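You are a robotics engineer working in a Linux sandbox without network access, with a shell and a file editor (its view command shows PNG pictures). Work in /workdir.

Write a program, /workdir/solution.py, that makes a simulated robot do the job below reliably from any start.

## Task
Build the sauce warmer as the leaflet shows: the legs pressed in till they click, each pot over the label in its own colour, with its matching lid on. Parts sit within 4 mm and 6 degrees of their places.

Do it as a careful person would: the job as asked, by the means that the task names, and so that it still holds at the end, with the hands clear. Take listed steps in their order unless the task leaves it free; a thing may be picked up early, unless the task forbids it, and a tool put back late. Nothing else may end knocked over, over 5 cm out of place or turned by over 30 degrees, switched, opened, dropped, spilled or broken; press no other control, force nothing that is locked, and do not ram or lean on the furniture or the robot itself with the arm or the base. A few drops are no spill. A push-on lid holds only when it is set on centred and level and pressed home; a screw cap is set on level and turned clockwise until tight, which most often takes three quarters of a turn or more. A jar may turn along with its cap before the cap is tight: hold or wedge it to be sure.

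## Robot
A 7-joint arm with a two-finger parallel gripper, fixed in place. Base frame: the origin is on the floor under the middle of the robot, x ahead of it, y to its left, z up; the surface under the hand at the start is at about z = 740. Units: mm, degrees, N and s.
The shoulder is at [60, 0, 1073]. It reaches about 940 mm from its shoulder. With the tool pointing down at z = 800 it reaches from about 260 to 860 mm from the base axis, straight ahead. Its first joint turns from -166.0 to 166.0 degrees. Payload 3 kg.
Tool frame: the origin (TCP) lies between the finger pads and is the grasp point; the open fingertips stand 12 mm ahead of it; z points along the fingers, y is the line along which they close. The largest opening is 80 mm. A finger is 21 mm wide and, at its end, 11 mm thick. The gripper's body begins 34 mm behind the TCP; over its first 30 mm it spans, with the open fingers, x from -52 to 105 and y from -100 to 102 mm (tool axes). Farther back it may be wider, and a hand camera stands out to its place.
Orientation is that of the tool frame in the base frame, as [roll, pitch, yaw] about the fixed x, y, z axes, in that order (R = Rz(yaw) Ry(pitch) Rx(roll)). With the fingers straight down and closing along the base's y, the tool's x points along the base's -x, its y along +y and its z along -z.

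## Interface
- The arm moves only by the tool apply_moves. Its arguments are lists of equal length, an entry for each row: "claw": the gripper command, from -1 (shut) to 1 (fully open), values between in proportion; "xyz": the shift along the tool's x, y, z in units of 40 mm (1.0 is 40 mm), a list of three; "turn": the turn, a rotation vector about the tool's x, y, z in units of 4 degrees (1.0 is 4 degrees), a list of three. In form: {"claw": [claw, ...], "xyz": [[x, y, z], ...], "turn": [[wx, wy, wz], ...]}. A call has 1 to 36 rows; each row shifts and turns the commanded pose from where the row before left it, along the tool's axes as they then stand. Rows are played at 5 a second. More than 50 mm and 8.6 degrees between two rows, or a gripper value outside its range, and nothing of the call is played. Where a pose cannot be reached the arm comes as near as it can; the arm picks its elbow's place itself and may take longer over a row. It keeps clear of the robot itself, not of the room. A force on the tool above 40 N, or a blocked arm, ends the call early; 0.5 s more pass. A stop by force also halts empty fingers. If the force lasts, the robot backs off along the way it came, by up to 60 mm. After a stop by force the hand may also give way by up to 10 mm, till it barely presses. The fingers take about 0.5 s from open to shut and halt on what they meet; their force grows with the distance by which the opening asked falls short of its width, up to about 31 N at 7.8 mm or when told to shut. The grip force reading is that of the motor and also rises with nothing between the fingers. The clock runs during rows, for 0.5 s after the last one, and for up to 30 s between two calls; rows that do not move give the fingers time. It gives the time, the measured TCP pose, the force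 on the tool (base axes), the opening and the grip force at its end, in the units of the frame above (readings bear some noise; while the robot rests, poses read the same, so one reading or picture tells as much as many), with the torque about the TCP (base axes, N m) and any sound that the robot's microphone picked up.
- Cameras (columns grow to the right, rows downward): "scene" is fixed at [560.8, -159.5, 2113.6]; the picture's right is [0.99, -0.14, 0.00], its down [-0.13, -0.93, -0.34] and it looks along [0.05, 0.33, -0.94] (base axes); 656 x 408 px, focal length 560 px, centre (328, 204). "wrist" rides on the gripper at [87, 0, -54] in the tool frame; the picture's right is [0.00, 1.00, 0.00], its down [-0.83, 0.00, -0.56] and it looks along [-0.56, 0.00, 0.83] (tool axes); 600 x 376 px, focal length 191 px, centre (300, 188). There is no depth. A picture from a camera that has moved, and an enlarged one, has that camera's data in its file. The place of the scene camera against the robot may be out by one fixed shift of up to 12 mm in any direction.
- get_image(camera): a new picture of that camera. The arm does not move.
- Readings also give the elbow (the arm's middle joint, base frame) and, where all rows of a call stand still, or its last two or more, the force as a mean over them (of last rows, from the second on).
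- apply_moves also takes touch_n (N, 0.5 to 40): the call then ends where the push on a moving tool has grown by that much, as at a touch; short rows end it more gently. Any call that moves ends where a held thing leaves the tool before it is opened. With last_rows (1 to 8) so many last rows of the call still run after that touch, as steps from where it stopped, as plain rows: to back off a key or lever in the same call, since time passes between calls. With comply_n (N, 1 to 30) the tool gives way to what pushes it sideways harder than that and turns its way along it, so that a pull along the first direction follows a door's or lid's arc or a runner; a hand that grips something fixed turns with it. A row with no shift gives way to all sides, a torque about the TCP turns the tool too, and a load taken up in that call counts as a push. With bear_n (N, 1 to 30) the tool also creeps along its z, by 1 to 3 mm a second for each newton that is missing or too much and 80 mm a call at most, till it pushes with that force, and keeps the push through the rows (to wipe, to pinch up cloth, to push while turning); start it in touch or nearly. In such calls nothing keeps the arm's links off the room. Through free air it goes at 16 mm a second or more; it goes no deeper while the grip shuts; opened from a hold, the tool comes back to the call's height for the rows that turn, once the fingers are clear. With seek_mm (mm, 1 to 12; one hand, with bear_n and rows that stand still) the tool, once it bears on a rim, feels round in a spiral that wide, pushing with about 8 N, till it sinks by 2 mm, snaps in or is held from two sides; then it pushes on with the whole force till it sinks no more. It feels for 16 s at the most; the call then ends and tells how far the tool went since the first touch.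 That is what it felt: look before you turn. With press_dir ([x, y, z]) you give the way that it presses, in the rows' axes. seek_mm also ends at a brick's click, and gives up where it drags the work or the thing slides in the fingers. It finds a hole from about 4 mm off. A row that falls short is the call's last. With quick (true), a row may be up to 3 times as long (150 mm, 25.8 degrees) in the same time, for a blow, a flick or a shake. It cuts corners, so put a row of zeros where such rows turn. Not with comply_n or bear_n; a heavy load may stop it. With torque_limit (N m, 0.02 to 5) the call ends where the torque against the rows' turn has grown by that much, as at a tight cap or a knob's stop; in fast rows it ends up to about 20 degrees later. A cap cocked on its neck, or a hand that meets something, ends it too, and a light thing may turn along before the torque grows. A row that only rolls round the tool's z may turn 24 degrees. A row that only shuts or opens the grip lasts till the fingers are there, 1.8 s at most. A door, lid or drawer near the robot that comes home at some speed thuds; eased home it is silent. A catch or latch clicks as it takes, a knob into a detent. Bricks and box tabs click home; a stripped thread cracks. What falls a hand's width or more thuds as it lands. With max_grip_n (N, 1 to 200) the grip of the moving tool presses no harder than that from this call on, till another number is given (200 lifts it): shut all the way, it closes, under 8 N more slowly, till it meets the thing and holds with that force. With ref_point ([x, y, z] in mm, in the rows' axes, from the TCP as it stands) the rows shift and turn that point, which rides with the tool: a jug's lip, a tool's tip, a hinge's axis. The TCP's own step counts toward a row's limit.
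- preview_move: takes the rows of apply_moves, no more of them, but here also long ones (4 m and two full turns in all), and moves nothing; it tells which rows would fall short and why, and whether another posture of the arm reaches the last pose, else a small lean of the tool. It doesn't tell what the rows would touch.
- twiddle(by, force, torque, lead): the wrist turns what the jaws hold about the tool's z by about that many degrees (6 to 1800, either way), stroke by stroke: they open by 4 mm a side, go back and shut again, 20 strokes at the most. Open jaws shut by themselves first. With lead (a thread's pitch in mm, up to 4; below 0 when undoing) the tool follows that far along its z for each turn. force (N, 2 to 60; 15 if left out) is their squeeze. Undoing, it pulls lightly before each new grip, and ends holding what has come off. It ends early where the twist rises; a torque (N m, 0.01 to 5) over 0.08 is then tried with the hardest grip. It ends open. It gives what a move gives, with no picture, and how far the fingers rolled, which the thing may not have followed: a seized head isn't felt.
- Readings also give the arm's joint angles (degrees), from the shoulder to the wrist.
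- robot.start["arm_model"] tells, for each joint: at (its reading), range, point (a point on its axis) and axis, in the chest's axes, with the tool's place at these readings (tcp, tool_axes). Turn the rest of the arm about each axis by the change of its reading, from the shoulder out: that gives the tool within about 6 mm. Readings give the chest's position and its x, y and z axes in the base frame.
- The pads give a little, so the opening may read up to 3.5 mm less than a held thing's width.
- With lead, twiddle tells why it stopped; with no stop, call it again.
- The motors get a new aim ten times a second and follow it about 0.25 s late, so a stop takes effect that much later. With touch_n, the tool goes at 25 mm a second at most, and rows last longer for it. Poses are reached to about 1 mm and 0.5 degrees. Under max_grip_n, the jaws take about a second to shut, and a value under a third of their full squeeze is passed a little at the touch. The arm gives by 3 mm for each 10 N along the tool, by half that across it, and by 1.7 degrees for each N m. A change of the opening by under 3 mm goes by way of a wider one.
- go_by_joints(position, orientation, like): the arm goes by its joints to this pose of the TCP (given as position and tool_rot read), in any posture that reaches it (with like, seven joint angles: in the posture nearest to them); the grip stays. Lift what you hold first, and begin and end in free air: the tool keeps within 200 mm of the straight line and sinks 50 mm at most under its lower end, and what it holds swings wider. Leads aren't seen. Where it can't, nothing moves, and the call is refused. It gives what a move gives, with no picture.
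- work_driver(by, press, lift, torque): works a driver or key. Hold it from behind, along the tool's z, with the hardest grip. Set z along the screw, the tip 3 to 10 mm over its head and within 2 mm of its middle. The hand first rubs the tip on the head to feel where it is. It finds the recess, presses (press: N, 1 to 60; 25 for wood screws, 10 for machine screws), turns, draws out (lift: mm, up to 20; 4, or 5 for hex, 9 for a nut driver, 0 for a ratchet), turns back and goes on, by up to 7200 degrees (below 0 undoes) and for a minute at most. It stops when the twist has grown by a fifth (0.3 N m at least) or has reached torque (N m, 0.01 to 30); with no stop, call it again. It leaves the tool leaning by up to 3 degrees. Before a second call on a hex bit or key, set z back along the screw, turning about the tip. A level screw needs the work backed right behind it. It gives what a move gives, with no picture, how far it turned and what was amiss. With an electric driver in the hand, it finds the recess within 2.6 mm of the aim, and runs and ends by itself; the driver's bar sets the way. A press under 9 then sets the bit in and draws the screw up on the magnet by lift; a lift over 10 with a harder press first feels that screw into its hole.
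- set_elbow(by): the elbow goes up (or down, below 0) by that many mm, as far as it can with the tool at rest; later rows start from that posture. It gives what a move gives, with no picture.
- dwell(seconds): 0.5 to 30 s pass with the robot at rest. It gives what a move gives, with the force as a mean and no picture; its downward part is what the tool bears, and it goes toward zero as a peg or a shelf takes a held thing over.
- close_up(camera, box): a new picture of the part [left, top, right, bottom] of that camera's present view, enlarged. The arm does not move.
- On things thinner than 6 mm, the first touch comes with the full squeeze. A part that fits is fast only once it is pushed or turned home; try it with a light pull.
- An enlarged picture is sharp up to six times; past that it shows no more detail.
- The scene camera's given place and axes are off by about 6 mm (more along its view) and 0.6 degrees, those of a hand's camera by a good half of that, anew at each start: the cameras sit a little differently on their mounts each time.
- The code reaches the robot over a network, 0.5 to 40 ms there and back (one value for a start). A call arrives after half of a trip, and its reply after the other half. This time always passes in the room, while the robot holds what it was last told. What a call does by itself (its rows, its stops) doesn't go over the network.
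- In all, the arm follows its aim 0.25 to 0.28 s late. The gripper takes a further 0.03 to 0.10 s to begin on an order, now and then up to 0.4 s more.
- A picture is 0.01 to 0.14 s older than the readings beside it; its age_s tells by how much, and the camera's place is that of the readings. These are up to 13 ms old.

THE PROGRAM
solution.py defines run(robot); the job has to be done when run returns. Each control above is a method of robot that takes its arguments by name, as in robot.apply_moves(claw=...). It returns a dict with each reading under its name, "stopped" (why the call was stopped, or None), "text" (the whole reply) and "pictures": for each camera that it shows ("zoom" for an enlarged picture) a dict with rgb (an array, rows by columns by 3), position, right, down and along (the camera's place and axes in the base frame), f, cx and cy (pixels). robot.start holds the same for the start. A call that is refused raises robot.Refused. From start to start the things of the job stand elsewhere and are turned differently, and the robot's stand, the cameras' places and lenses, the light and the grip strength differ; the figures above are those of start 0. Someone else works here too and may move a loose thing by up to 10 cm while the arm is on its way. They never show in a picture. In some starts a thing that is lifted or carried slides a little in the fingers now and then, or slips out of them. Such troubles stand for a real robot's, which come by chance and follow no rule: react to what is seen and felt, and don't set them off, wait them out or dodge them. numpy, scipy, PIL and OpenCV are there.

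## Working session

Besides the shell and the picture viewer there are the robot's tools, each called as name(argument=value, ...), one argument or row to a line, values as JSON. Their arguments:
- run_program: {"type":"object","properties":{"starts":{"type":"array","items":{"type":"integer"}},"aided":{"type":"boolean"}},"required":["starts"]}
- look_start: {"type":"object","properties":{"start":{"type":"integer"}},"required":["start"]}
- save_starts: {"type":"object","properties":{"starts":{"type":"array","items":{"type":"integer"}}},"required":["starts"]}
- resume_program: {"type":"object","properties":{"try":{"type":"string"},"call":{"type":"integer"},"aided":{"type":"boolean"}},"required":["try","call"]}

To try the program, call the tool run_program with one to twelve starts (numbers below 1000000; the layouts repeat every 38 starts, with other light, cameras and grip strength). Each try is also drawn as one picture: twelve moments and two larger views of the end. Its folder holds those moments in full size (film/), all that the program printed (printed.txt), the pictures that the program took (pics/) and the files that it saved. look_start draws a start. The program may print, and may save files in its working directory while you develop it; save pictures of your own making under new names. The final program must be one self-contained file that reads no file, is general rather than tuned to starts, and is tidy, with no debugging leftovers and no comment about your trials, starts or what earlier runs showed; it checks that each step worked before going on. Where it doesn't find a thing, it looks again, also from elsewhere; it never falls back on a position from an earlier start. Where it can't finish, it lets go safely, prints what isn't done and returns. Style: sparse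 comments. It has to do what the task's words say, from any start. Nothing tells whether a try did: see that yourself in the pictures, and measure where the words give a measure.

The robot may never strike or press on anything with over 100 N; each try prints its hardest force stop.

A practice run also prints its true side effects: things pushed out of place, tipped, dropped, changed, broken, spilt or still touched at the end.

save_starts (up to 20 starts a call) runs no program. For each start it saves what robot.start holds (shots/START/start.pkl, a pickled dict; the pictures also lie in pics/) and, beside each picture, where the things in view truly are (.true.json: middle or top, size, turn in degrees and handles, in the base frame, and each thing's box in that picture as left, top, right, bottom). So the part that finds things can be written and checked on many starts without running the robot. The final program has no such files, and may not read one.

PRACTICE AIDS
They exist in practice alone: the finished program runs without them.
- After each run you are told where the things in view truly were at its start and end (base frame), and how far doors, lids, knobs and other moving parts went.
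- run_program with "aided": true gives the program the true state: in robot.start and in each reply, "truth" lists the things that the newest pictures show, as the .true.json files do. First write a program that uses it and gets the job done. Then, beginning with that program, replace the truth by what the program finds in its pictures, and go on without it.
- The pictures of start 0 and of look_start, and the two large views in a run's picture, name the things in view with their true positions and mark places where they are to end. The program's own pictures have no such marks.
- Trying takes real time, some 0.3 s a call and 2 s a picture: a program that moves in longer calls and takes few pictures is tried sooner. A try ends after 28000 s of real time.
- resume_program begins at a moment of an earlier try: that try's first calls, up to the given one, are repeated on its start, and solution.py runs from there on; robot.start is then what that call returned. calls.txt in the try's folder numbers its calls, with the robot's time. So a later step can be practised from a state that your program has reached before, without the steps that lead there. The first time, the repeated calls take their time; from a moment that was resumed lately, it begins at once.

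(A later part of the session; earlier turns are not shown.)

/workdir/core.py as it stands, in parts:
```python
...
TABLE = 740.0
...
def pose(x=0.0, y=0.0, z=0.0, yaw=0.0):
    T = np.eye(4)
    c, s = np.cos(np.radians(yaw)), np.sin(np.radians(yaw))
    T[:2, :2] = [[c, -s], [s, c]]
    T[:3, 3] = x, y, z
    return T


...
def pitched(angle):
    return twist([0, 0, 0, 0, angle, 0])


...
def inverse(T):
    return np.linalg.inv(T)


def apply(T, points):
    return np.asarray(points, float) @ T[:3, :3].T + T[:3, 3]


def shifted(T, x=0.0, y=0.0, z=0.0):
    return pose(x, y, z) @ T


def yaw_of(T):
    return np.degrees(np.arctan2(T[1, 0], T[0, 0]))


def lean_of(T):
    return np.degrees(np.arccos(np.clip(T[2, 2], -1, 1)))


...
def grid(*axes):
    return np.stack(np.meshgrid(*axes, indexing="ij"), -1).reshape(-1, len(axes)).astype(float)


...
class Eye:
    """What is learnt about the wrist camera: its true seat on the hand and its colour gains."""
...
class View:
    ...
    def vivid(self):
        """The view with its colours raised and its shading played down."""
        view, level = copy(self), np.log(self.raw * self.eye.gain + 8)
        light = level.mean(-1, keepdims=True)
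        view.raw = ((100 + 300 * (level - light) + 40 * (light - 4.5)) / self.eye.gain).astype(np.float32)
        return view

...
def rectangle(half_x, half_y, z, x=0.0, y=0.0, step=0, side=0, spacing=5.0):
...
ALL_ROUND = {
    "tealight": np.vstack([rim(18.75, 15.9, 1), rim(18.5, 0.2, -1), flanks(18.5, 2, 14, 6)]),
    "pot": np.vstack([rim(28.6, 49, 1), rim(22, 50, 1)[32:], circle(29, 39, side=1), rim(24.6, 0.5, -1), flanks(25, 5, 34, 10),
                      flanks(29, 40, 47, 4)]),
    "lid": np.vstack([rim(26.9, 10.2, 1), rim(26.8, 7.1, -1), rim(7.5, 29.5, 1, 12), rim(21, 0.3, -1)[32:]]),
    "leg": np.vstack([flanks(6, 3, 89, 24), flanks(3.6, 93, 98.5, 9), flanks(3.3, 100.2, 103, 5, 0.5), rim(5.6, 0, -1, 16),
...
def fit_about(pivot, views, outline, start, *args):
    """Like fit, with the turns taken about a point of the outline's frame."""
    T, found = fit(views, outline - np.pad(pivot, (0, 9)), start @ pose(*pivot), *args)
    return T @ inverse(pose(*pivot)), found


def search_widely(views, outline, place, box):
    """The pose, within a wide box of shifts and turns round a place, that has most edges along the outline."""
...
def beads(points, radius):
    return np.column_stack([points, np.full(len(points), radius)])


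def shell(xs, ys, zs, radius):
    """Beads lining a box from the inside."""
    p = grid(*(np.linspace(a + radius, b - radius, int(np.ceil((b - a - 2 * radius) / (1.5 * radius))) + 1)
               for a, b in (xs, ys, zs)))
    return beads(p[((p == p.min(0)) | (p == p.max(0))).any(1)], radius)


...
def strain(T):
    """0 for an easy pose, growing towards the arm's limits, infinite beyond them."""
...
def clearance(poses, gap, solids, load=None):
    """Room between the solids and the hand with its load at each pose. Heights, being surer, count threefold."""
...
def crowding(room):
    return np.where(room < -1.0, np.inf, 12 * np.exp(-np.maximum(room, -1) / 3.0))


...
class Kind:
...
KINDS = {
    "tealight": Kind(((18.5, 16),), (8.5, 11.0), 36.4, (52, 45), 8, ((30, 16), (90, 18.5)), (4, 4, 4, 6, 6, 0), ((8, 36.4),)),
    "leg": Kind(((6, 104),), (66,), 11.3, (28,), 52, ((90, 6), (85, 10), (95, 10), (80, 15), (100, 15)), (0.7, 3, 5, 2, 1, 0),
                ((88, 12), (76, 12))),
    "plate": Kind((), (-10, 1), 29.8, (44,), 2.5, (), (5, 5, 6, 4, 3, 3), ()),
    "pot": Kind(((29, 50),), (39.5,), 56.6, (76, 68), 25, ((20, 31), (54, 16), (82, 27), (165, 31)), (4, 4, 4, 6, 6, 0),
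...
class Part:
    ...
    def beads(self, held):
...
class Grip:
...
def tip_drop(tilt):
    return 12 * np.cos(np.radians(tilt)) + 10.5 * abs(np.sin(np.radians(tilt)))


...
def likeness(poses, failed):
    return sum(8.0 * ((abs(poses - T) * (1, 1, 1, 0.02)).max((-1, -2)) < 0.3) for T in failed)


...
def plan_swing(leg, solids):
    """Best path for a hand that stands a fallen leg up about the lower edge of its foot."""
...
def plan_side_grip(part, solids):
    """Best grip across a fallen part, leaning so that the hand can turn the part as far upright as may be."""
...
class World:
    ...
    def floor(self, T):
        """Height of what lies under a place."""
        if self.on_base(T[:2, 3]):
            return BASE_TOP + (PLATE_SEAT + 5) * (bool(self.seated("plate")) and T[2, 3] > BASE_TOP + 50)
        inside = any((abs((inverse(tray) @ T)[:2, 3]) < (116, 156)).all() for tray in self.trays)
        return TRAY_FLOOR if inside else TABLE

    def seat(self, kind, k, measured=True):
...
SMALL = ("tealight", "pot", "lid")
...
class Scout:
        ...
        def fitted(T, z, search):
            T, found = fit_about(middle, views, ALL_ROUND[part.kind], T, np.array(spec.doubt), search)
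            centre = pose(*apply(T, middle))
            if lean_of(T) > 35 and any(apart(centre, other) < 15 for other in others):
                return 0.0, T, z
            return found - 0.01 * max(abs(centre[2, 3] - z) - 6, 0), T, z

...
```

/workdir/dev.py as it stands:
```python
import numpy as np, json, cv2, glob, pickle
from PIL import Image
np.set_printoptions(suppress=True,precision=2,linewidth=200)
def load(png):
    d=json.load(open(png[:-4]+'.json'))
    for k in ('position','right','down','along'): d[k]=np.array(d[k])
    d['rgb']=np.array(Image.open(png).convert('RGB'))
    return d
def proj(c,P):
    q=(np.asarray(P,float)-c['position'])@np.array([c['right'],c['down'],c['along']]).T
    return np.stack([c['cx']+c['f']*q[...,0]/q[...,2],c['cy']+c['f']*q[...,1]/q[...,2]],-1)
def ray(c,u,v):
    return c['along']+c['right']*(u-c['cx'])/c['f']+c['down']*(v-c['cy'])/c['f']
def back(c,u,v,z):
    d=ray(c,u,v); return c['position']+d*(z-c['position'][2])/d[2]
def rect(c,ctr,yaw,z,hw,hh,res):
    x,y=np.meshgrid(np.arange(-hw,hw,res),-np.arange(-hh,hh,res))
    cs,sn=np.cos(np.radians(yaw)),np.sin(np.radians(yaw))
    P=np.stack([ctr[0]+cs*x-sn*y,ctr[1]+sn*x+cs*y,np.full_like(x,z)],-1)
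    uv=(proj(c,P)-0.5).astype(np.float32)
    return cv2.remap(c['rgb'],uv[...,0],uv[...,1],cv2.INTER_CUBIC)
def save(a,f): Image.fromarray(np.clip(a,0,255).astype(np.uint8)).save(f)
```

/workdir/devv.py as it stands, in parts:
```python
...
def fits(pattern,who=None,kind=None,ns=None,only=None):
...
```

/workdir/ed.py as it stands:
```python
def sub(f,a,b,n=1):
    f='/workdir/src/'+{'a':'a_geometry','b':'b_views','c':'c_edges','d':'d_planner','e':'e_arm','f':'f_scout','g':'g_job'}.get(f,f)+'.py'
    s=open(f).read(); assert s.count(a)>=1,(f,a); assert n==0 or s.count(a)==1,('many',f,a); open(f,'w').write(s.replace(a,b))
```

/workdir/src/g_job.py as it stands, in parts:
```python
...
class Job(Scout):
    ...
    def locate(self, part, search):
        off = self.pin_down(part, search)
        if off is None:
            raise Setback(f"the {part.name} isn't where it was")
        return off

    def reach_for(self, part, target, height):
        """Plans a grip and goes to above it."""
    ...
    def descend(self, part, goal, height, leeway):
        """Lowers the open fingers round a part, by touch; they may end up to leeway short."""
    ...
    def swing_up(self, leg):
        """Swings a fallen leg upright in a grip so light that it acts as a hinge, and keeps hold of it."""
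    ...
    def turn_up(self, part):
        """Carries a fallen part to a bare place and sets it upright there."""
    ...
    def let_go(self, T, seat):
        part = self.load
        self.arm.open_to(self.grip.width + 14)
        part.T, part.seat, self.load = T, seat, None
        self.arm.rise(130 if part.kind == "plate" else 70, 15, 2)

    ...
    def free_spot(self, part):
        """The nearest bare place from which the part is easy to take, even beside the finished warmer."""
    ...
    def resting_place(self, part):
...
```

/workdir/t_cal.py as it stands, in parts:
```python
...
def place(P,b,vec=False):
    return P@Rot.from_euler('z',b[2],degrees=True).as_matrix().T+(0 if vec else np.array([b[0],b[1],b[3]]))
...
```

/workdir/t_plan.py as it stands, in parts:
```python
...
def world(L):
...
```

View /workdir/tmp/h.png

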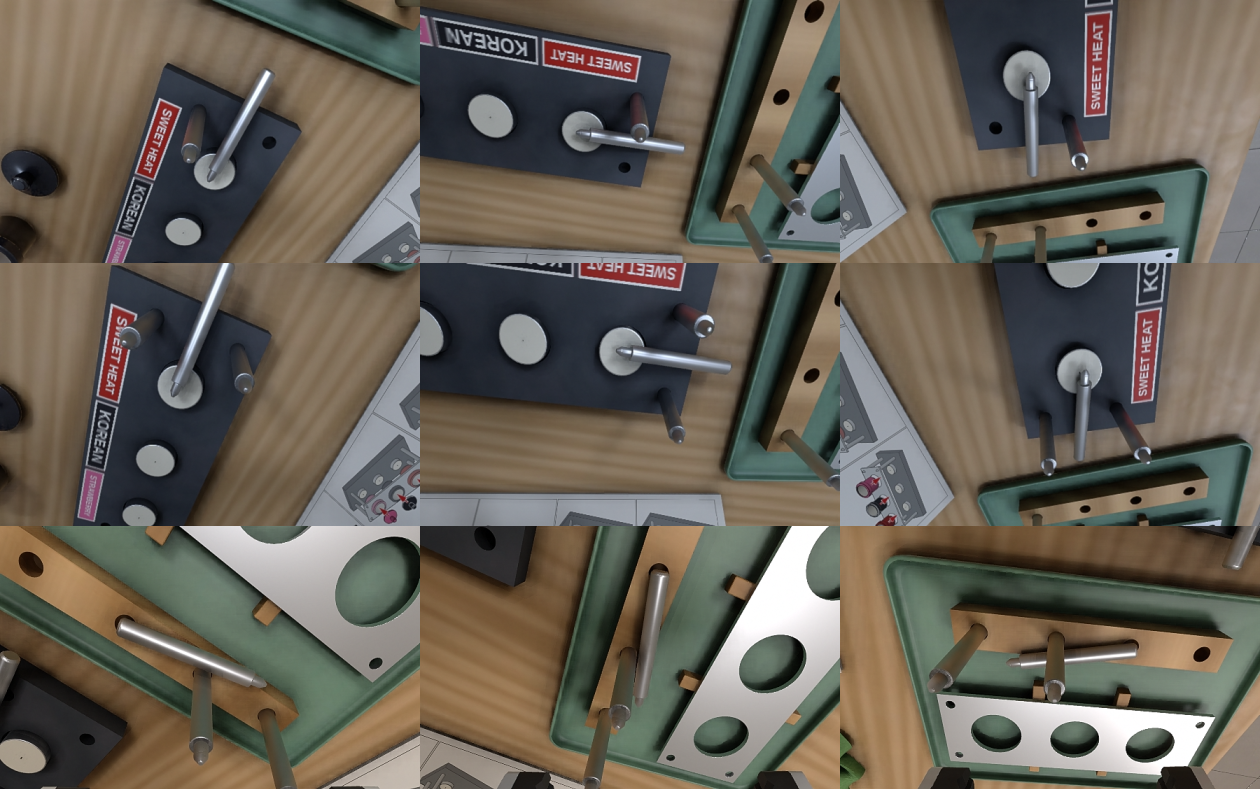

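```bash
cd /workdir && cat > t_lg3.py <<'E'
from devv import *
import sys,time
np.set_printoptions(suppress=True,precision=1,linewidth=200)
cases=[]
for d in sorted(glob.glob('runs/043*')):
    C=pickle.load(open(d+'/calls.pkl','rb')); seen=[]
    F0=pickle.load(open(d+'/fits.pkl','rb')); F=[f for f in F0 if f['who']=='fit_about' and len(f['views'])>=2]
    for n in sorted({f['n'] for f in F}):
        G=[f for f in F if f['n']==n]; p=G[0]['start'][:3,3]
        tr=[t for m,_,_,r in C if n-3<=m<=n for t in r.get('truth') or [] if t['name']=='warmer leg' and t['tilt']>30]
        if not tr: continue
        t=min(tr,key=lambda t:np.hypot(*(p[:2]-t['centre'][:2])))
        c=apply(G[0]['start'],(0,0,52))
        if any(np.hypot(*(p-q)[:2])<3 for q in seen) or len(seen)>4: continue
        seen.append(p); f=next(fits(d,only=lambda f:f['who']=='fit_about' and f['n']==n and len(f['views'])>=2))
        cases.append(dict(d=d,n=n,start=G[0]['start'],t=t,files=f['files'],views=f['views'],mount=f['mount'],gain=f['gain'],base=F0[0]['out'][0]))
pickle.dump(cases,open('tmp/legcases.pkl','wb'))
print(len(cases), cases[0]['t'])
E
python3 t_lg3.py
cat > t_lg4.py <<'E'
from devv import *
import sys,time
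np.set_printoptions(suppress=True,precision=1,linewidth=200)
for c in pickle.load(open('tmp/legcases.pkl','rb')):
    eye=Eye(); eye.mount,eye.gain=c['mount'],c['gain']; V=[View(load(f),eye,t,g) for f,(i,t,g) in zip(c['files'],c['views'])]
    t=c['t']; p=c['start'][:3,3]; t0=time.time()
    B=search_widely(V,rectangle(48,6,0,spacing=1.2),np.r_[p[:2],TABLE+25],(35,35,20,0,20,90))
    out=[]
    for W in (V,[v.vivid() for v in V]):
        R=[fit_about((0,0,52),W,ALL_ROUND['leg'],B@pitched(s)@pose(z=-52),np.array([3,3,5,2,2,0.]),10) for s in(-90,90)]
        R=[fit_about((0,0,52),W,ALL_ROUND['leg'],T,np.array([3,3,5,2,2,0.]),4) for T,_ in R]
        T,f=max(R,key=lambda r:r[1]); out.append('%.2f %s %.0f'%(f,apply(T,(0,0,52))-t['centre'],lean_of(T)-t['tilt']))
    print(c['d'][-3:],c['n'],'off %.0f'%np.hypot(*(p[:2]-t['centre'][:2])),'z %.0f tilt %.0f'%(t['centre'][2],t['tilt']),B[:3,3]-t['centre'],'|',' | '.join(out),round(time.time()-t0),flush=True)
E
python3 t_lg4.py
```

```text
23 {'name': 'warmer leg', 'centre': [328.0, 538.0, 768.0], 'size': [12.0, 12.0, 104.0], 'yaw': 57.0, 'tilt': 90, 'foot_top_z': [760.0, 776.0]}
175 127 off 4 z 768 tilt 90 [ 8.3 -1.5 -6.7] | 0.65 [ 0.6  0.5 -2.9] -5 | 0.86 [ 0.2  0.3 -0.2] -2 3
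175 281 off 6 z 746 tilt 90 [-26.9   8.2  -7.2] | 0.84 [-23.2  10.9  -1.1] 0 | 0.88 [-23.5  10.4  -0.6] -0 3
175 289 off 5 z 746 tilt 90 [-4.7 -0.8  2.8] | 0.52 [-12.2  -4.5   5.4] 6 | 0.81 [-0.4  0.5 -0.7] -1 3
176 161 off 10 z 772 tilt 78 [  0.9   8.  -11.7] | 0.39 [ -3.2  10.8 -10.9] 12 | 0.36 [-7.  10.1 -3.8] 14 3
176 168 off 14 z 772 tilt 78 [  0.1   5.9 -13.7] | 0.58 [ 4.9 -0.8 -8. ] -12 | 0.50 [-2.   3.7 -1.3] 27 2
176 175 off 514 z 772 tilt 78 [-145.2 -545.9  -12.6] | 0.21 [-153.3 -550.4  -11.8] 35 | 0.15 [-156.7 -557.8  -18.3] 33 2
176 313 off 48 z 772 tilt 78 [ 8.6 -7.  -5.4] | 0.44 [ 3.7 -3.6  3.2] 39 | 0.41 [ 4.7 -4.2  1.5] 38 3
176 339 off 10 z 772 tilt 78 [  0.2   7.3 -12.7] | 0.46 [  3.6   1.1 -14. ] 16 | 0.37 [  4.1   0.3 -13.4] 19 3
177 165 off 240 z 6 tilt 90 [234.5  25.4 742.7] | 0.31 [239.9  23.6 737.6] -1 | 0.23 [248.1  19.  737.1] -1 3
177 212 off 306 z 6 tilt 90 [347.1  34.2 735.1] | 0.44 [335.6  22.  731. ] 7 | 0.42 [348.   38.  736.2] 5 3
178 123 off 3 z 746 tilt 90 [-3.2  2.5 -6.8] | 0.62 [ 0.9 -1.8 -4.6] 2 | 0.72 [ 1.8  0.2 -2.2] -1 3
179 126 off 13 z 776 tilt 80 [-3.6  1.3 -8.4] | 0.80 [0.5 0.7 0.1] -0 | 0.72 [0.8 0.6 0.1] -1 2
179 135 off 41 z 776 tilt 80 [-3.7  1.6 -6.1] | 0.80 [0.6 0.6 0.5] 0 | 0.67 [0.9 0.5 0. ] -1 3
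179 206 off 324 z 776 tilt 80 [ 122.2 -279.2  -32.8] | 0.38 [ 117.3 -283.7  -34.1] 8 | 0.35 [ 114.9 -285.6  -32.7] 7 3
179 329 off 10 z 776 tilt 80 [-3.4  1.6 -7.4] | 0.49 [ 1.1  0.2 -5.2] 9 | 0.44 [ 1.2  0.1 -6.1] 8 3
180 140 off 3 z 768 tilt 90 [ 7.  -2.1 -7.5] | 0.84 [ 1.  -0.3 -0.5] -1 | 0.89 [ 0.8 -0.3 -0.4] -1 3
180 382 off 8 z 772 tilt 90 [-1.2 -7.2 -6.4] | 0.56 [ 1.1  0.7 -5.8] -3 | 0.85 [ 0.4 -0.1  0.1] -0 3
180 403 off 14 z 768 tilt 90 [ 6.8 -2.2 -5.1] | 0.84 [ 0.7 -0.3 -0.3] -0 | 0.87 [ 0.5 -0.2 -0.4] -1 3
180 535 off 2 z 746 tilt 90 [ 7.8 -1.  -7.8] | 0.48 [  4.    3.2 -12.7] 1 | 0.74 [ 0.5  0.4 -0.6] -1 3
180 543 off 151 z 772 tilt 90 [122.9 -95.1 -14.9] | 0.31 [120.7 -94.5  -8.4] 4 | 0.28 [117.1 -91.7  -7.8] -0 3
181 121 off 2 z 768 tilt 90 [-5.4  6.9 -0.5] | 0.70 [0.4 0.6 0.5] -0 | 0.74 [0.3 0.7 0.8] 0 3
182 115 off 4 z 746 tilt 90 [ -6.7  -0.1 -10.4] | 0.45 [ -1.    0.5 -12.5] 17 | 0.73 [ 0.1  0.9 -1.1] 0 3
182 155 off 1 z 768 tilt 90 [-1.1  8.2 -4.2] | 0.77 [ 1.1 -0.5 -1.2] -0 | 0.89 [ 1.  -0.4 -1.1] 0 3
```

```bash
cd /workdir && cat > t_lg4.py <<'E'
from devv import *
import sys,time
np.set_printoptions(suppress=True,precision=1,linewidth=200)
for c in pickle.load(open('tmp/legcases.pkl','rb')):
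    eye=Eye(); eye.mount,eye.gain=c['mount'],c['gain']; V=[View(load(f),eye,t,g) for f,(i,t,g) in zip(c['files'],c['views'])]
    t=c['t']; p=c['start'][:3,3]; t0=time.time()
    B=search_widely(V,rectangle(48,6,0,spacing=1.2),np.r_[p[:2],TABLE+22],(35,35,20,0,20,90))
    out=[]
    for W in (V,[v.vivid() for v in V]):
        R=[fit_about((0,0,52),W,ALL_ROUND['leg'],pose(*B[:3,3]+(0,0,dz),yaw_of(B)+yaw)@pitched(s)@pose(z=-52),np.array([2,3,5,2,2,0.]),13) for s in(78,90,102) for yaw in(0,180) for dz in(3,10)]
        R=[fit_about((0,0,52),W,ALL_ROUND['leg'],T,np.array([2,3,5,2,2,0.]),4) for T,_ in sorted(R,key=lambda r:-r[1])[:3]]
        T,f=max(R,key=lambda r:r[1]); out.append('%.2f %s %.0f'%(f,apply(T,(0,0,52))-t['centre'],lean_of(T)-t['tilt']))
    print(c['d'][-3:],c['n'],'off %.0f'%np.hypot(*(p[:2]-t['centre'][:2])),'z %.0f tilt %.0f'%(t['centre'][2],t['tilt']),B[:3,3]-t['centre'],'|',' | '.join(out),round(time.time()-t0),flush=True)
E
python3 t_lg4.py
```

```text
175 127 off 4 z 768 tilt 90 [  8.6  -0.9 -10. ] | 0.75 [-0.1  0.4  0.4] -0 | 0.86 [ 0.2  0.3 -0. ] -1 4
175 281 off 6 z 746 tilt 90 [-26.6   8.4  -8.2] | 0.63 [-32.    2.8  -0.8] -1 | 0.88 [-23.5  10.4  -0.6] -0 4
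175 289 off 5 z 746 tilt 90 [-3.2 -2.  -3.6] | 0.81 [-0.   1.  -1.5] -0 | 0.81 [-0.4  0.5 -0.7] -1 5
176 161 off 10 z 772 tilt 78 [-3.8  7.3 -2.6] | 0.83 [ 1.1 -0.1 -0.6] -1 | 0.80 [ 1.1 -0.1 -0.4] -1 4
176 168 off 14 z 772 tilt 78 [ -0.2   5.6 -12.6] | 0.84 [ 0.8 -0.1 -0.3] -1 | 0.77 [ 0.9 -0.1 -0.4] -1 4
176 175 off 514 z 772 tilt 78 [-147.  -545.9   -4.5] | 0.22 [-158.1 -552.6    7.6] 29 | 0.17 [-152.3 -549.3   11. ] -0 4
176 313 off 48 z 772 tilt 78 [ 8.6 -7.1 -3.5] | 0.44 [ 9.  -8.1 -1.7] 17 | 0.47 [ 8.6 -8.9  1.6] 20 4
176 339 off 10 z 772 tilt 78 [  0.1   7.3 -12.5] | 0.56 [ 2.9  1.4 -6.1] 5 | 0.60 [-6.1  9.8 -3.5] 25 6
177 165 off 240 z 6 tilt 90 [234.   25.9 741.7] | 0.32 [239.4  23.6 754.5] 7 | 0.26 [240.3  24.9 751.7] 8 6
177 212 off 306 z 6 tilt 90 [346.9  33.9 736.1] | 0.47 [355.2  43.5 733.1] -3 | 0.47 [330.1  28.5 751.9] 6 6
178 123 off 3 z 746 tilt 90 [-3.3  2.5 -6.7] | 0.63 [-0.  -0.6 -1.8] -3 | 0.72 [ 1.8  0.2 -2.3] -1 5
179 126 off 13 z 776 tilt 80 [-3.5  1.2 -8.4] | 0.80 [0.5 0.7 0.1] -0 | 0.71 [0.8 0.6 0.1] -1 5
179 135 off 41 z 776 tilt 80 [-4.   1.8 -6.9] | 0.81 [0.6 0.6 0.4] -0 | 0.68 [0.9 0.5 0. ] -1 4
179 206 off 324 z 776 tilt 80 [ 123.  -277.4  -34.3] | 0.43 [ 116.8 -283.6  -32. ] 11 | 0.36 [ 114.9 -285.6  -32.8] 7 5
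179 329 off 10 z 776 tilt 80 [-3.2  1.5 -6.9] | 0.80 [0.4 0.6 0.7] 0 | 0.74 [0.8 0.5 0.2] -1 5
180 140 off 3 z 768 tilt 90 [ 7.3 -2.4 -6.5] | 0.83 [ 1.  -0.3 -0.5] -1 | 0.89 [ 0.8 -0.3 -0.4] -1 5
180 382 off 8 z 772 tilt 90 [-1.3 -7.3 -6.5] | 0.74 [ 0.3 -0.2  0. ] 0 | 0.85 [ 0.4 -0.1  0.1] -0 5
180 403 off 14 z 768 tilt 90 [ 7.2 -2.5 -4.9] | 0.84 [ 0.7 -0.3 -0.3] -0 | 0.87 [ 0.5 -0.2 -0.5] -1 5
180 535 off 2 z 746 tilt 90 [ 7.9 -0.9 -7.6] | 0.49 [  3.9   3.3 -12.8] 1 | 0.74 [ 0.5  0.4 -0.7] -1 5
180 543 off 151 z 772 tilt 90 [120.3 -92.1 -16.3] | 0.32 [112.4 -87.3  -8.3] 2 | 0.30 [112.5 -87.6  -8.1] 1 6
181 121 off 2 z 768 tilt 90 [-5.2  6.5  0.2] | 0.70 [0.4 0.6 0.5] -0 | 0.75 [0.3 0.7 0.8] 0 5
182 115 off 4 z 746 tilt 90 [ -6.9  -0.3 -10.4] | 0.57 [ 0.6  0.1 -4.9] -7 | 0.77 [ 0.1  0.9 -1.3] -0 5
182 155 off 1 z 768 tilt 90 [-0.9  8.5 -5.2] | 0.77 [ 1.1 -0.5 -1.2] -0 | 0.89 [ 1.  -0.4 -1.1] 0 5
```

```bash
cd /workdir && rm -rf tmp/src_v8 && cp -r src tmp/src_v8 && python3 - <<'E'
from ed import sub
sub('f','''        floor, level, places = world.floor(place), place[2, 3], [place]
        if part.kind == "leg":
            places.append(search_widely(views, rectangle(48, 6, 0, spacing=1.2), place[:3, 3] + (0, 0, 9), (35, 35, 3, 0, 6, 90)))
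        views = [v.vivid() for v in views]
        rests = [(0, spec.middle, 0)] + [(lean, height, yaw) for lean, height in spec.rests
                                         for yaw in range(0, 360, 24 if part.kind in SMALL else 180)]
        others = [p.T for p in world.parts if p.T is not None and p.kind in SMALL]
''','''        floor, level = world.floor(place), place[2, 3]
        places = [pose(*place[:2, 3], z) for z in [floor] + [level] * int(abs(level - floor) > 5)]
        starts, yaws = [shifted(T, z=spec.middle) for T in places], range(0, 360, 24)
        if part.kind == "leg":
            bar = search_widely(views, BAR, np.r_[place[:2, 3], TABLE + 22], (35, 35, 20, 0, 20, 90))
            places, yaws = [pose(*bar[:3, 3], yaw_of(bar))], (0, 180)
        starts += [T @ pose(z=height, yaw=yaw) @ pitched(lean) for T, (lean, height), yaw in product(places, spec.rests, yaws)]
        views = [v.vivid() for v in views]
        others = [p.T for p in world.parts if p.T is not None and p.kind in SMALL]
''')
sub('f','''        fits = [fitted(pose(*T[:2, 3], z + height, yaw_of(T) + yaw) @ pitched(lean) @ pose(z=-spec.middle), z + height, 13)
                for T in places for z in [floor] + [level] * int(abs(level - floor) > 5) for lean, height, yaw in rests]
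''','''        fits = [fitted(T @ pose(z=-spec.middle), T[2, 3], 13) for T in starts]
''')
sub('c','''RACK_PLACES = (-90.0''','''BAR = rectangle(48, 6, 0, spacing=1.2)
RACK_PLACES = (-90.0''')
sub('d','''    "leg": Kind(((6, 104),), (66,), 11.3, (28,), 52, ((90, 6), (85, 10), (95, 10), (80, 15), (100, 15)), (0.7, 3, 5, 2, 1, 0),
                ((88, 12), (76, 12))),''','''    "leg": Kind(((6, 104),), (66,), 11.3, (28,), 52, tuple(product((78, 90, 102), (3, 11))), (2, 3, 5, 2, 2, 0),
                tuple(product((52, 40, 64, 28, 76, 16, 86), (12,)))),''')
sub('d','''        return lean_of(self.T) > 35 and self.kind != "plate"''','''        return self.T is not None and lean_of(self.T) > 35 and self.kind != "plate"''')
sub('d','''        else:
            r, slide = KINDS[self.kind].tiers[0][0], 22 if self.kind == "leg" else 8
            body = shell((-r, r), (-r, r), (-slide, 12 - slide), 6) * (0.85, 0.85, 1, 1)
''','''        elif self.kind == "leg":
            body = beads(np.linspace((0, 0, -16), (0, 0, 98), 12), 6)
        else:
            r = KINDS[self.kind].tiers[0][0]
            body = shell((-r, r), (-r, r), (-8, 4), 6) * (0.85, 0.85, 1, 1)
''')
sub('d','''    for (n, (height, width)), tilt, flip in product(enumerate(KINDS["leg"].girths), (0, 15, -15, 30, -30), (0, 180)):
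''','''    for height, tilt, flip in product((88, 76), (0, 15, -15), (0, 180)):
''')
sub('d','''        cost = 2 * n + abs(tilt) / 8 + strain(swing).max() + likeness(swing[0], leg.bad_grips)
        if cost < best[0]:
            cost += crowding(min(clearance(swing[:1], width + 12, solids)[0], clearance(swing, width, solids).min()))
            best = min(best, (cost, Grip(None, width, width + 12, cost, swing[0], swing)), key=lambda o: o[0])
''','''        cost = (88 - height) / 6 + abs(tilt) / 8 + strain(swing).max() + likeness(swing[0], leg.bad_grips)
        if cost < best[0]:
            cost += crowding(min(clearance(swing[:1], 28, solids)[0], clearance(swing, 12, solids).min()))
            best = min(best, (cost, Grip(None, 12, 28, cost, swing[0], swing)), key=lambda o: o[0])
''')
sub('d','''    """Best grip across a fallen part, leaning so that the hand can turn the part as far upright as may be."""
    lean, best = lean_of(part.T), (np.inf, None)
''','''    """Best grip across a fallen part, leaning so that the hand can turn it as far upright as may be, or a leg level."""
    lean, is_leg, best = lean_of(part.T), part.kind == "leg", (np.inf, None)
''')
sub('d','''        back = max(under_palm, (part.floor + 2 + tip_drop(tilt) - tool[2, 3]) / -tool[2, 2], 0)
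        tool = tool @ pose(z=-back)
        cost = max(lean - tilt - (55 if flip else 25), 0) / 15 + abs(tilt) / 60 + back / 10 + 3 * (lean < 172 and off != 0)
        cost += strain(tool) + likeness(tool, part.bad_grips)
''','''        depth = 5 if is_leg else tool[2, 3] - part.floor - 2
        back = max(under_palm, (tip_drop(tilt) - depth) / -tool[2, 2], 0)
        tool = tool @ pose(z=-back)
        cost = abs(tilt) / 15 if is_leg else max(lean - tilt - (55 if flip else 25), 0) / 15 + abs(tilt) / 60
        cost += back / 10 + 3 * (lean < 172 and off != 0) + strain(tool) + likeness(tool, part.bad_grips)
''')
sub('d','''    """The hand's pose that sets a fallen part on the spot as nearly upright as there is room for."""
    upright = np.degrees(np.arctan2(held[0, 2], -held[2, 2]))
''','''    """The hand's pose that sets a fallen part on the spot as nearly upright as there is room for, or a leg level."""
    upright = np.degrees(np.arctan2(held[0, 2], -held[2, 2]))
    if part.kind == "leg":
        upright -= 90 * np.sign(upright)
''')
sub('d','''        return (plan_swing if part.kind == "leg" else plan_side_grip)(part, solids)
''','''        flat = part.kind == "leg" and abs(lean_of(part.T) - 90) < 4 and abs(part.T[2, 3] - 6 - part.floor) < 4
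        swing = plan_swing(part, solids) if flat else (np.inf, None)
        return swing if swing[0] < 5 else plan_side_grip(part, solids)
''')
sub('g','''        if part.fallen and part.kind == "leg":
            return self.swing_up(part)
        search, height = 8, 130 if part.kind == "plate" else 70
        for _ in range(4):
            if part.fallen:
                self.turn_up(part)
                search = 16
            grip = self.reach_for(part, target, height)
            relative = inverse(part.T) @ grip.tool
            if self.locate(part, search) < 2.5 and not part.fallen:
                break
''','''        search, height = 8, 130 if part.kind == "plate" else 70
        for _ in range(5):
            grip = self.reach_for(part, target, height)
            relative = inverse(part.T) @ grip.tool
            if grip.swing is not None:
                return self.swing_up(part, grip)
            if part.fallen:
                self.turn_up(part, grip)
                search = 16
            elif self.locate(part, search) < 2.5 and not part.fallen:
                break
''')
sub('g','''if part.kind == "leg" else (0, 0, 35)''','''if part.kind == "leg" and not part.fallen else (0, 0, 35)''')
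sub('g','''    def swing_up(self, leg):''','''    def swing_up(self, leg, grip):''')
sub('g','''        grip = self.reach_for(leg, None, 70)
        self.descend(leg''','''        self.descend(leg''')
sub('g','''    def turn_up(self, part):
        """Carries a fallen part to a bare place and sets it upright there."""''','''    def turn_up(self, part, grip):
        """Carries a fallen part to a bare place and sets it upright there; a leg is laid flat, to be swung up."""''')
sub('g','''        grip = self.reach_for(part, None, 70)
        self.descend(part, grip.tool, 45''','''        self.descend(part, grip.tool, 45''')
sub('g','''        self.let_go(spot, None)

    def bring''','''        self.load.floor = spot[2, 3]
        self.let_go(shifted(goal @ self.held, z=-2) if self.load.kind == "leg" else spot, None)

    def bring''')
sub('g','''        for xy in spots[room > 42][np.argsort(cost[room > 42])][:25]:''','''        roomy = room > (70 if part.kind == "leg" else 42)
        for xy in spots[roomy][np.argsort(cost[roomy])][:25]:''')
sub('g','''        if part.kind in SMALL:
            spot = self.free_spot(part)''','''        if part.kind in SMALL or part.fallen:
            spot = self.free_spot(part)''')
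sub('g','''                    lying = self.load.kind in SMALL and self.load.fallen
                    (self.set_upright if lying else self.put_down)(self.resting_place(self.load))''','''                    (self.set_upright if self.load.fallen else self.put_down)(self.resting_place(self.load))''')
sub('g','''SLIDES = grid(range(0, 28, 3), (0,))''','''SLIDES = grid(range(-6, 28, 3), (0,))''')
sub('g','''        guesses = guesses[guesses[:, 0] < (28 if part.kind == "leg" else 16)]''','''        if part.kind != "leg":
            guesses = guesses[(guesses[:, 0] >= 0) & (guesses[:, 0] < 16)]''')
E
grep -n "let_go" src/g_job.py; python3 build.py devlog.py x_slip.py; python3 t_lg2.py 043
```

```text
170:        self.let_go(shifted(goal @ self.held, z=-2) if self.load.kind == "leg" else spot, None)
193:    def let_go(self, T, seat):
241:        self.let_go(world.seat(kind, k) @ turn, None)
256:                return self.let_go(spot @ pose(*(inverse(spot) @ arm.tool @ self.held)[:2, 3]), None)
175 127 off 4 old 0.86 | 0.86 [ 0.2  0.3 -0. ] -1 5
175 281 off 6 old 0.59 | 0.88 [-23.5  10.4  -0.6] -0 4
175 289 off 5 old 0.81 | 0.81 [-0.4  0.5 -0.7] -1 4
176 161 off 10 old 0.26 | 0.80 [ 1.1 -0.1 -0.4] -1 4
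176 168 off 14 old 0.27 | 0.74 [ 0.9 -0.1 -0.4] -1 4
176 175 off 514 old 0.13 | 0.16 [-152.8 -551.6    4.8] 1 4
176 313 off 48 old 0.20 | 0.43 [ 8.6 -9.   1.9] 19 4
176 339 off 10 old 0.29 | 0.60 [-6.1  9.8 -3.5] 25 4
177 165 off 240 old 0.24 | 0.27 [240.5  24.6 752.7] 7 4
177 212 off 306 old 0.31 | 0.45 [332.5  28.1 737.2] -4 4
178 123 off 3 old 0.71 | 0.72 [ 1.8  0.2 -2.3] -1 4
179 126 off 13 old 0.23 | 0.71 [0.8 0.6 0.1] -1 4
179 135 off 41 old 0.33 | 0.68 [0.9 0.5 0. ] -1 4
179 206 off 324 old 0.77 | 0.37 [ 115.  -285.7  -32.5] 8 4
179 329 off 10 old 0.30 | 0.75 [0.8 0.5 0.2] -1 4
180 140 off 3 old 0.89 | 0.89 [ 0.8 -0.3 -0.4] -1 4
180 382 off 8 old 0.51 | 0.85 [ 0.4 -0.1  0.1] -0 4
180 403 off 14 old 0.87 | 0.87 [ 0.5 -0.2 -0.5] -1 4
180 535 off 2 old 0.74 | 0.75 [ 0.6  0.4 -0.7] -1 4
180 543 off 151 old 0.20 | 0.29 [112.6 -87.7  -8.1] 1 3
181 121 off 2 old 0.76 | 0.75 [0.3 0.7 0.8] 0 4
182 115 off 4 old 0.76 | 0.76 [ 0.1  0.9 -1.4] -0 4
182 155 off 1 old 0.90 | 0.89 [ 1.  -0.4 -1.1] 0 4
```

```bash
cd /workdir && python3 - <<'E'
from ed import sub
sub('g','self.let_go(shifted(goal @ self.held, z=-2) if self.load.kind == "leg" else spot, None)','self.let_go(arm.tool @ self.held if self.load.kind == "leg" else spot)')
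sub('g','def let_go(self, T, seat):','def let_go(self, T):')
sub('g','part.T, part.seat, self.load = T, seat, None','part.T, self.load = T, None')
sub('g','self.let_go(world.seat(kind, k) @ turn, None)','self.let_go(world.seat(kind, k) @ turn)')
sub('g','@ self.held)[:2, 3]), None)','@ self.held)[:2, 3]))')
E
python3 build.py devlog.py x_slip.py; cat t_drop.py; cat ll.sh; df -h /workdir | tail -1
```

```text
import re,glob,sys
for d in sorted(glob.glob(f'runs/{sys.argv[1]}*')):
    L=open(d+'/log.txt').read().splitlines(); print(d[5:])
    at=[i for i,l in enumerate(L) if '] DROP' in l]
    for i,j in zip(at,at[1:]+[len(L)]):
        name=re.search(r'DROP (.*?) \d',L[i])[1]; kind=name.split()[-1]; col=name.split()[0] if ' ' in name else ''
        j=min([j]+[k for k in range(i,j) if f'] set {name} ' in L[k] or 'GIVEUP' in L[k]]); seg=L[i-2:j+1]
        T=[re.search(r'(\[[\d., -]+\]) yaw \S+ tilt (\d+)',l) for l in seg if 'TRUTH' in l and col in l and kind in l and ('lid' in l)==(kind=='lid')]
        S=[l.split('SETBACK ')[1][:22] for l in seg if 'SETBACK' in l][1:]
        print('  ',re.sub(r' +',' ',L[i].split('] ',1)[1])[5:],L[i].split()[0],'->',' '.join(f"{t[1].replace('.0','')}/{t[2]}" for t in T[:3]),S,'GIVEUP' if 'GIVEUP' in seg[-1] else '')
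#!/bin/bash
# drop-recovery log: ll.sh RUN from n
awk -v a=$2 '{n=substr($1,2)+0; if (n>=a) print}' runs/$1/log.txt | grep -E "DROP|SETBACK|suspect|hunt|hold|\] grip|\] set|STOP|hinge|swung|side|turned|CRASH|Error" | sed -E 's/ +/ /g; s/ was \[[^]]*\]//; s/ tcp.*//' | cut -c1-110 | head -${3:-20}
/dev/vda        252G  7.1G   75G   9% /
```

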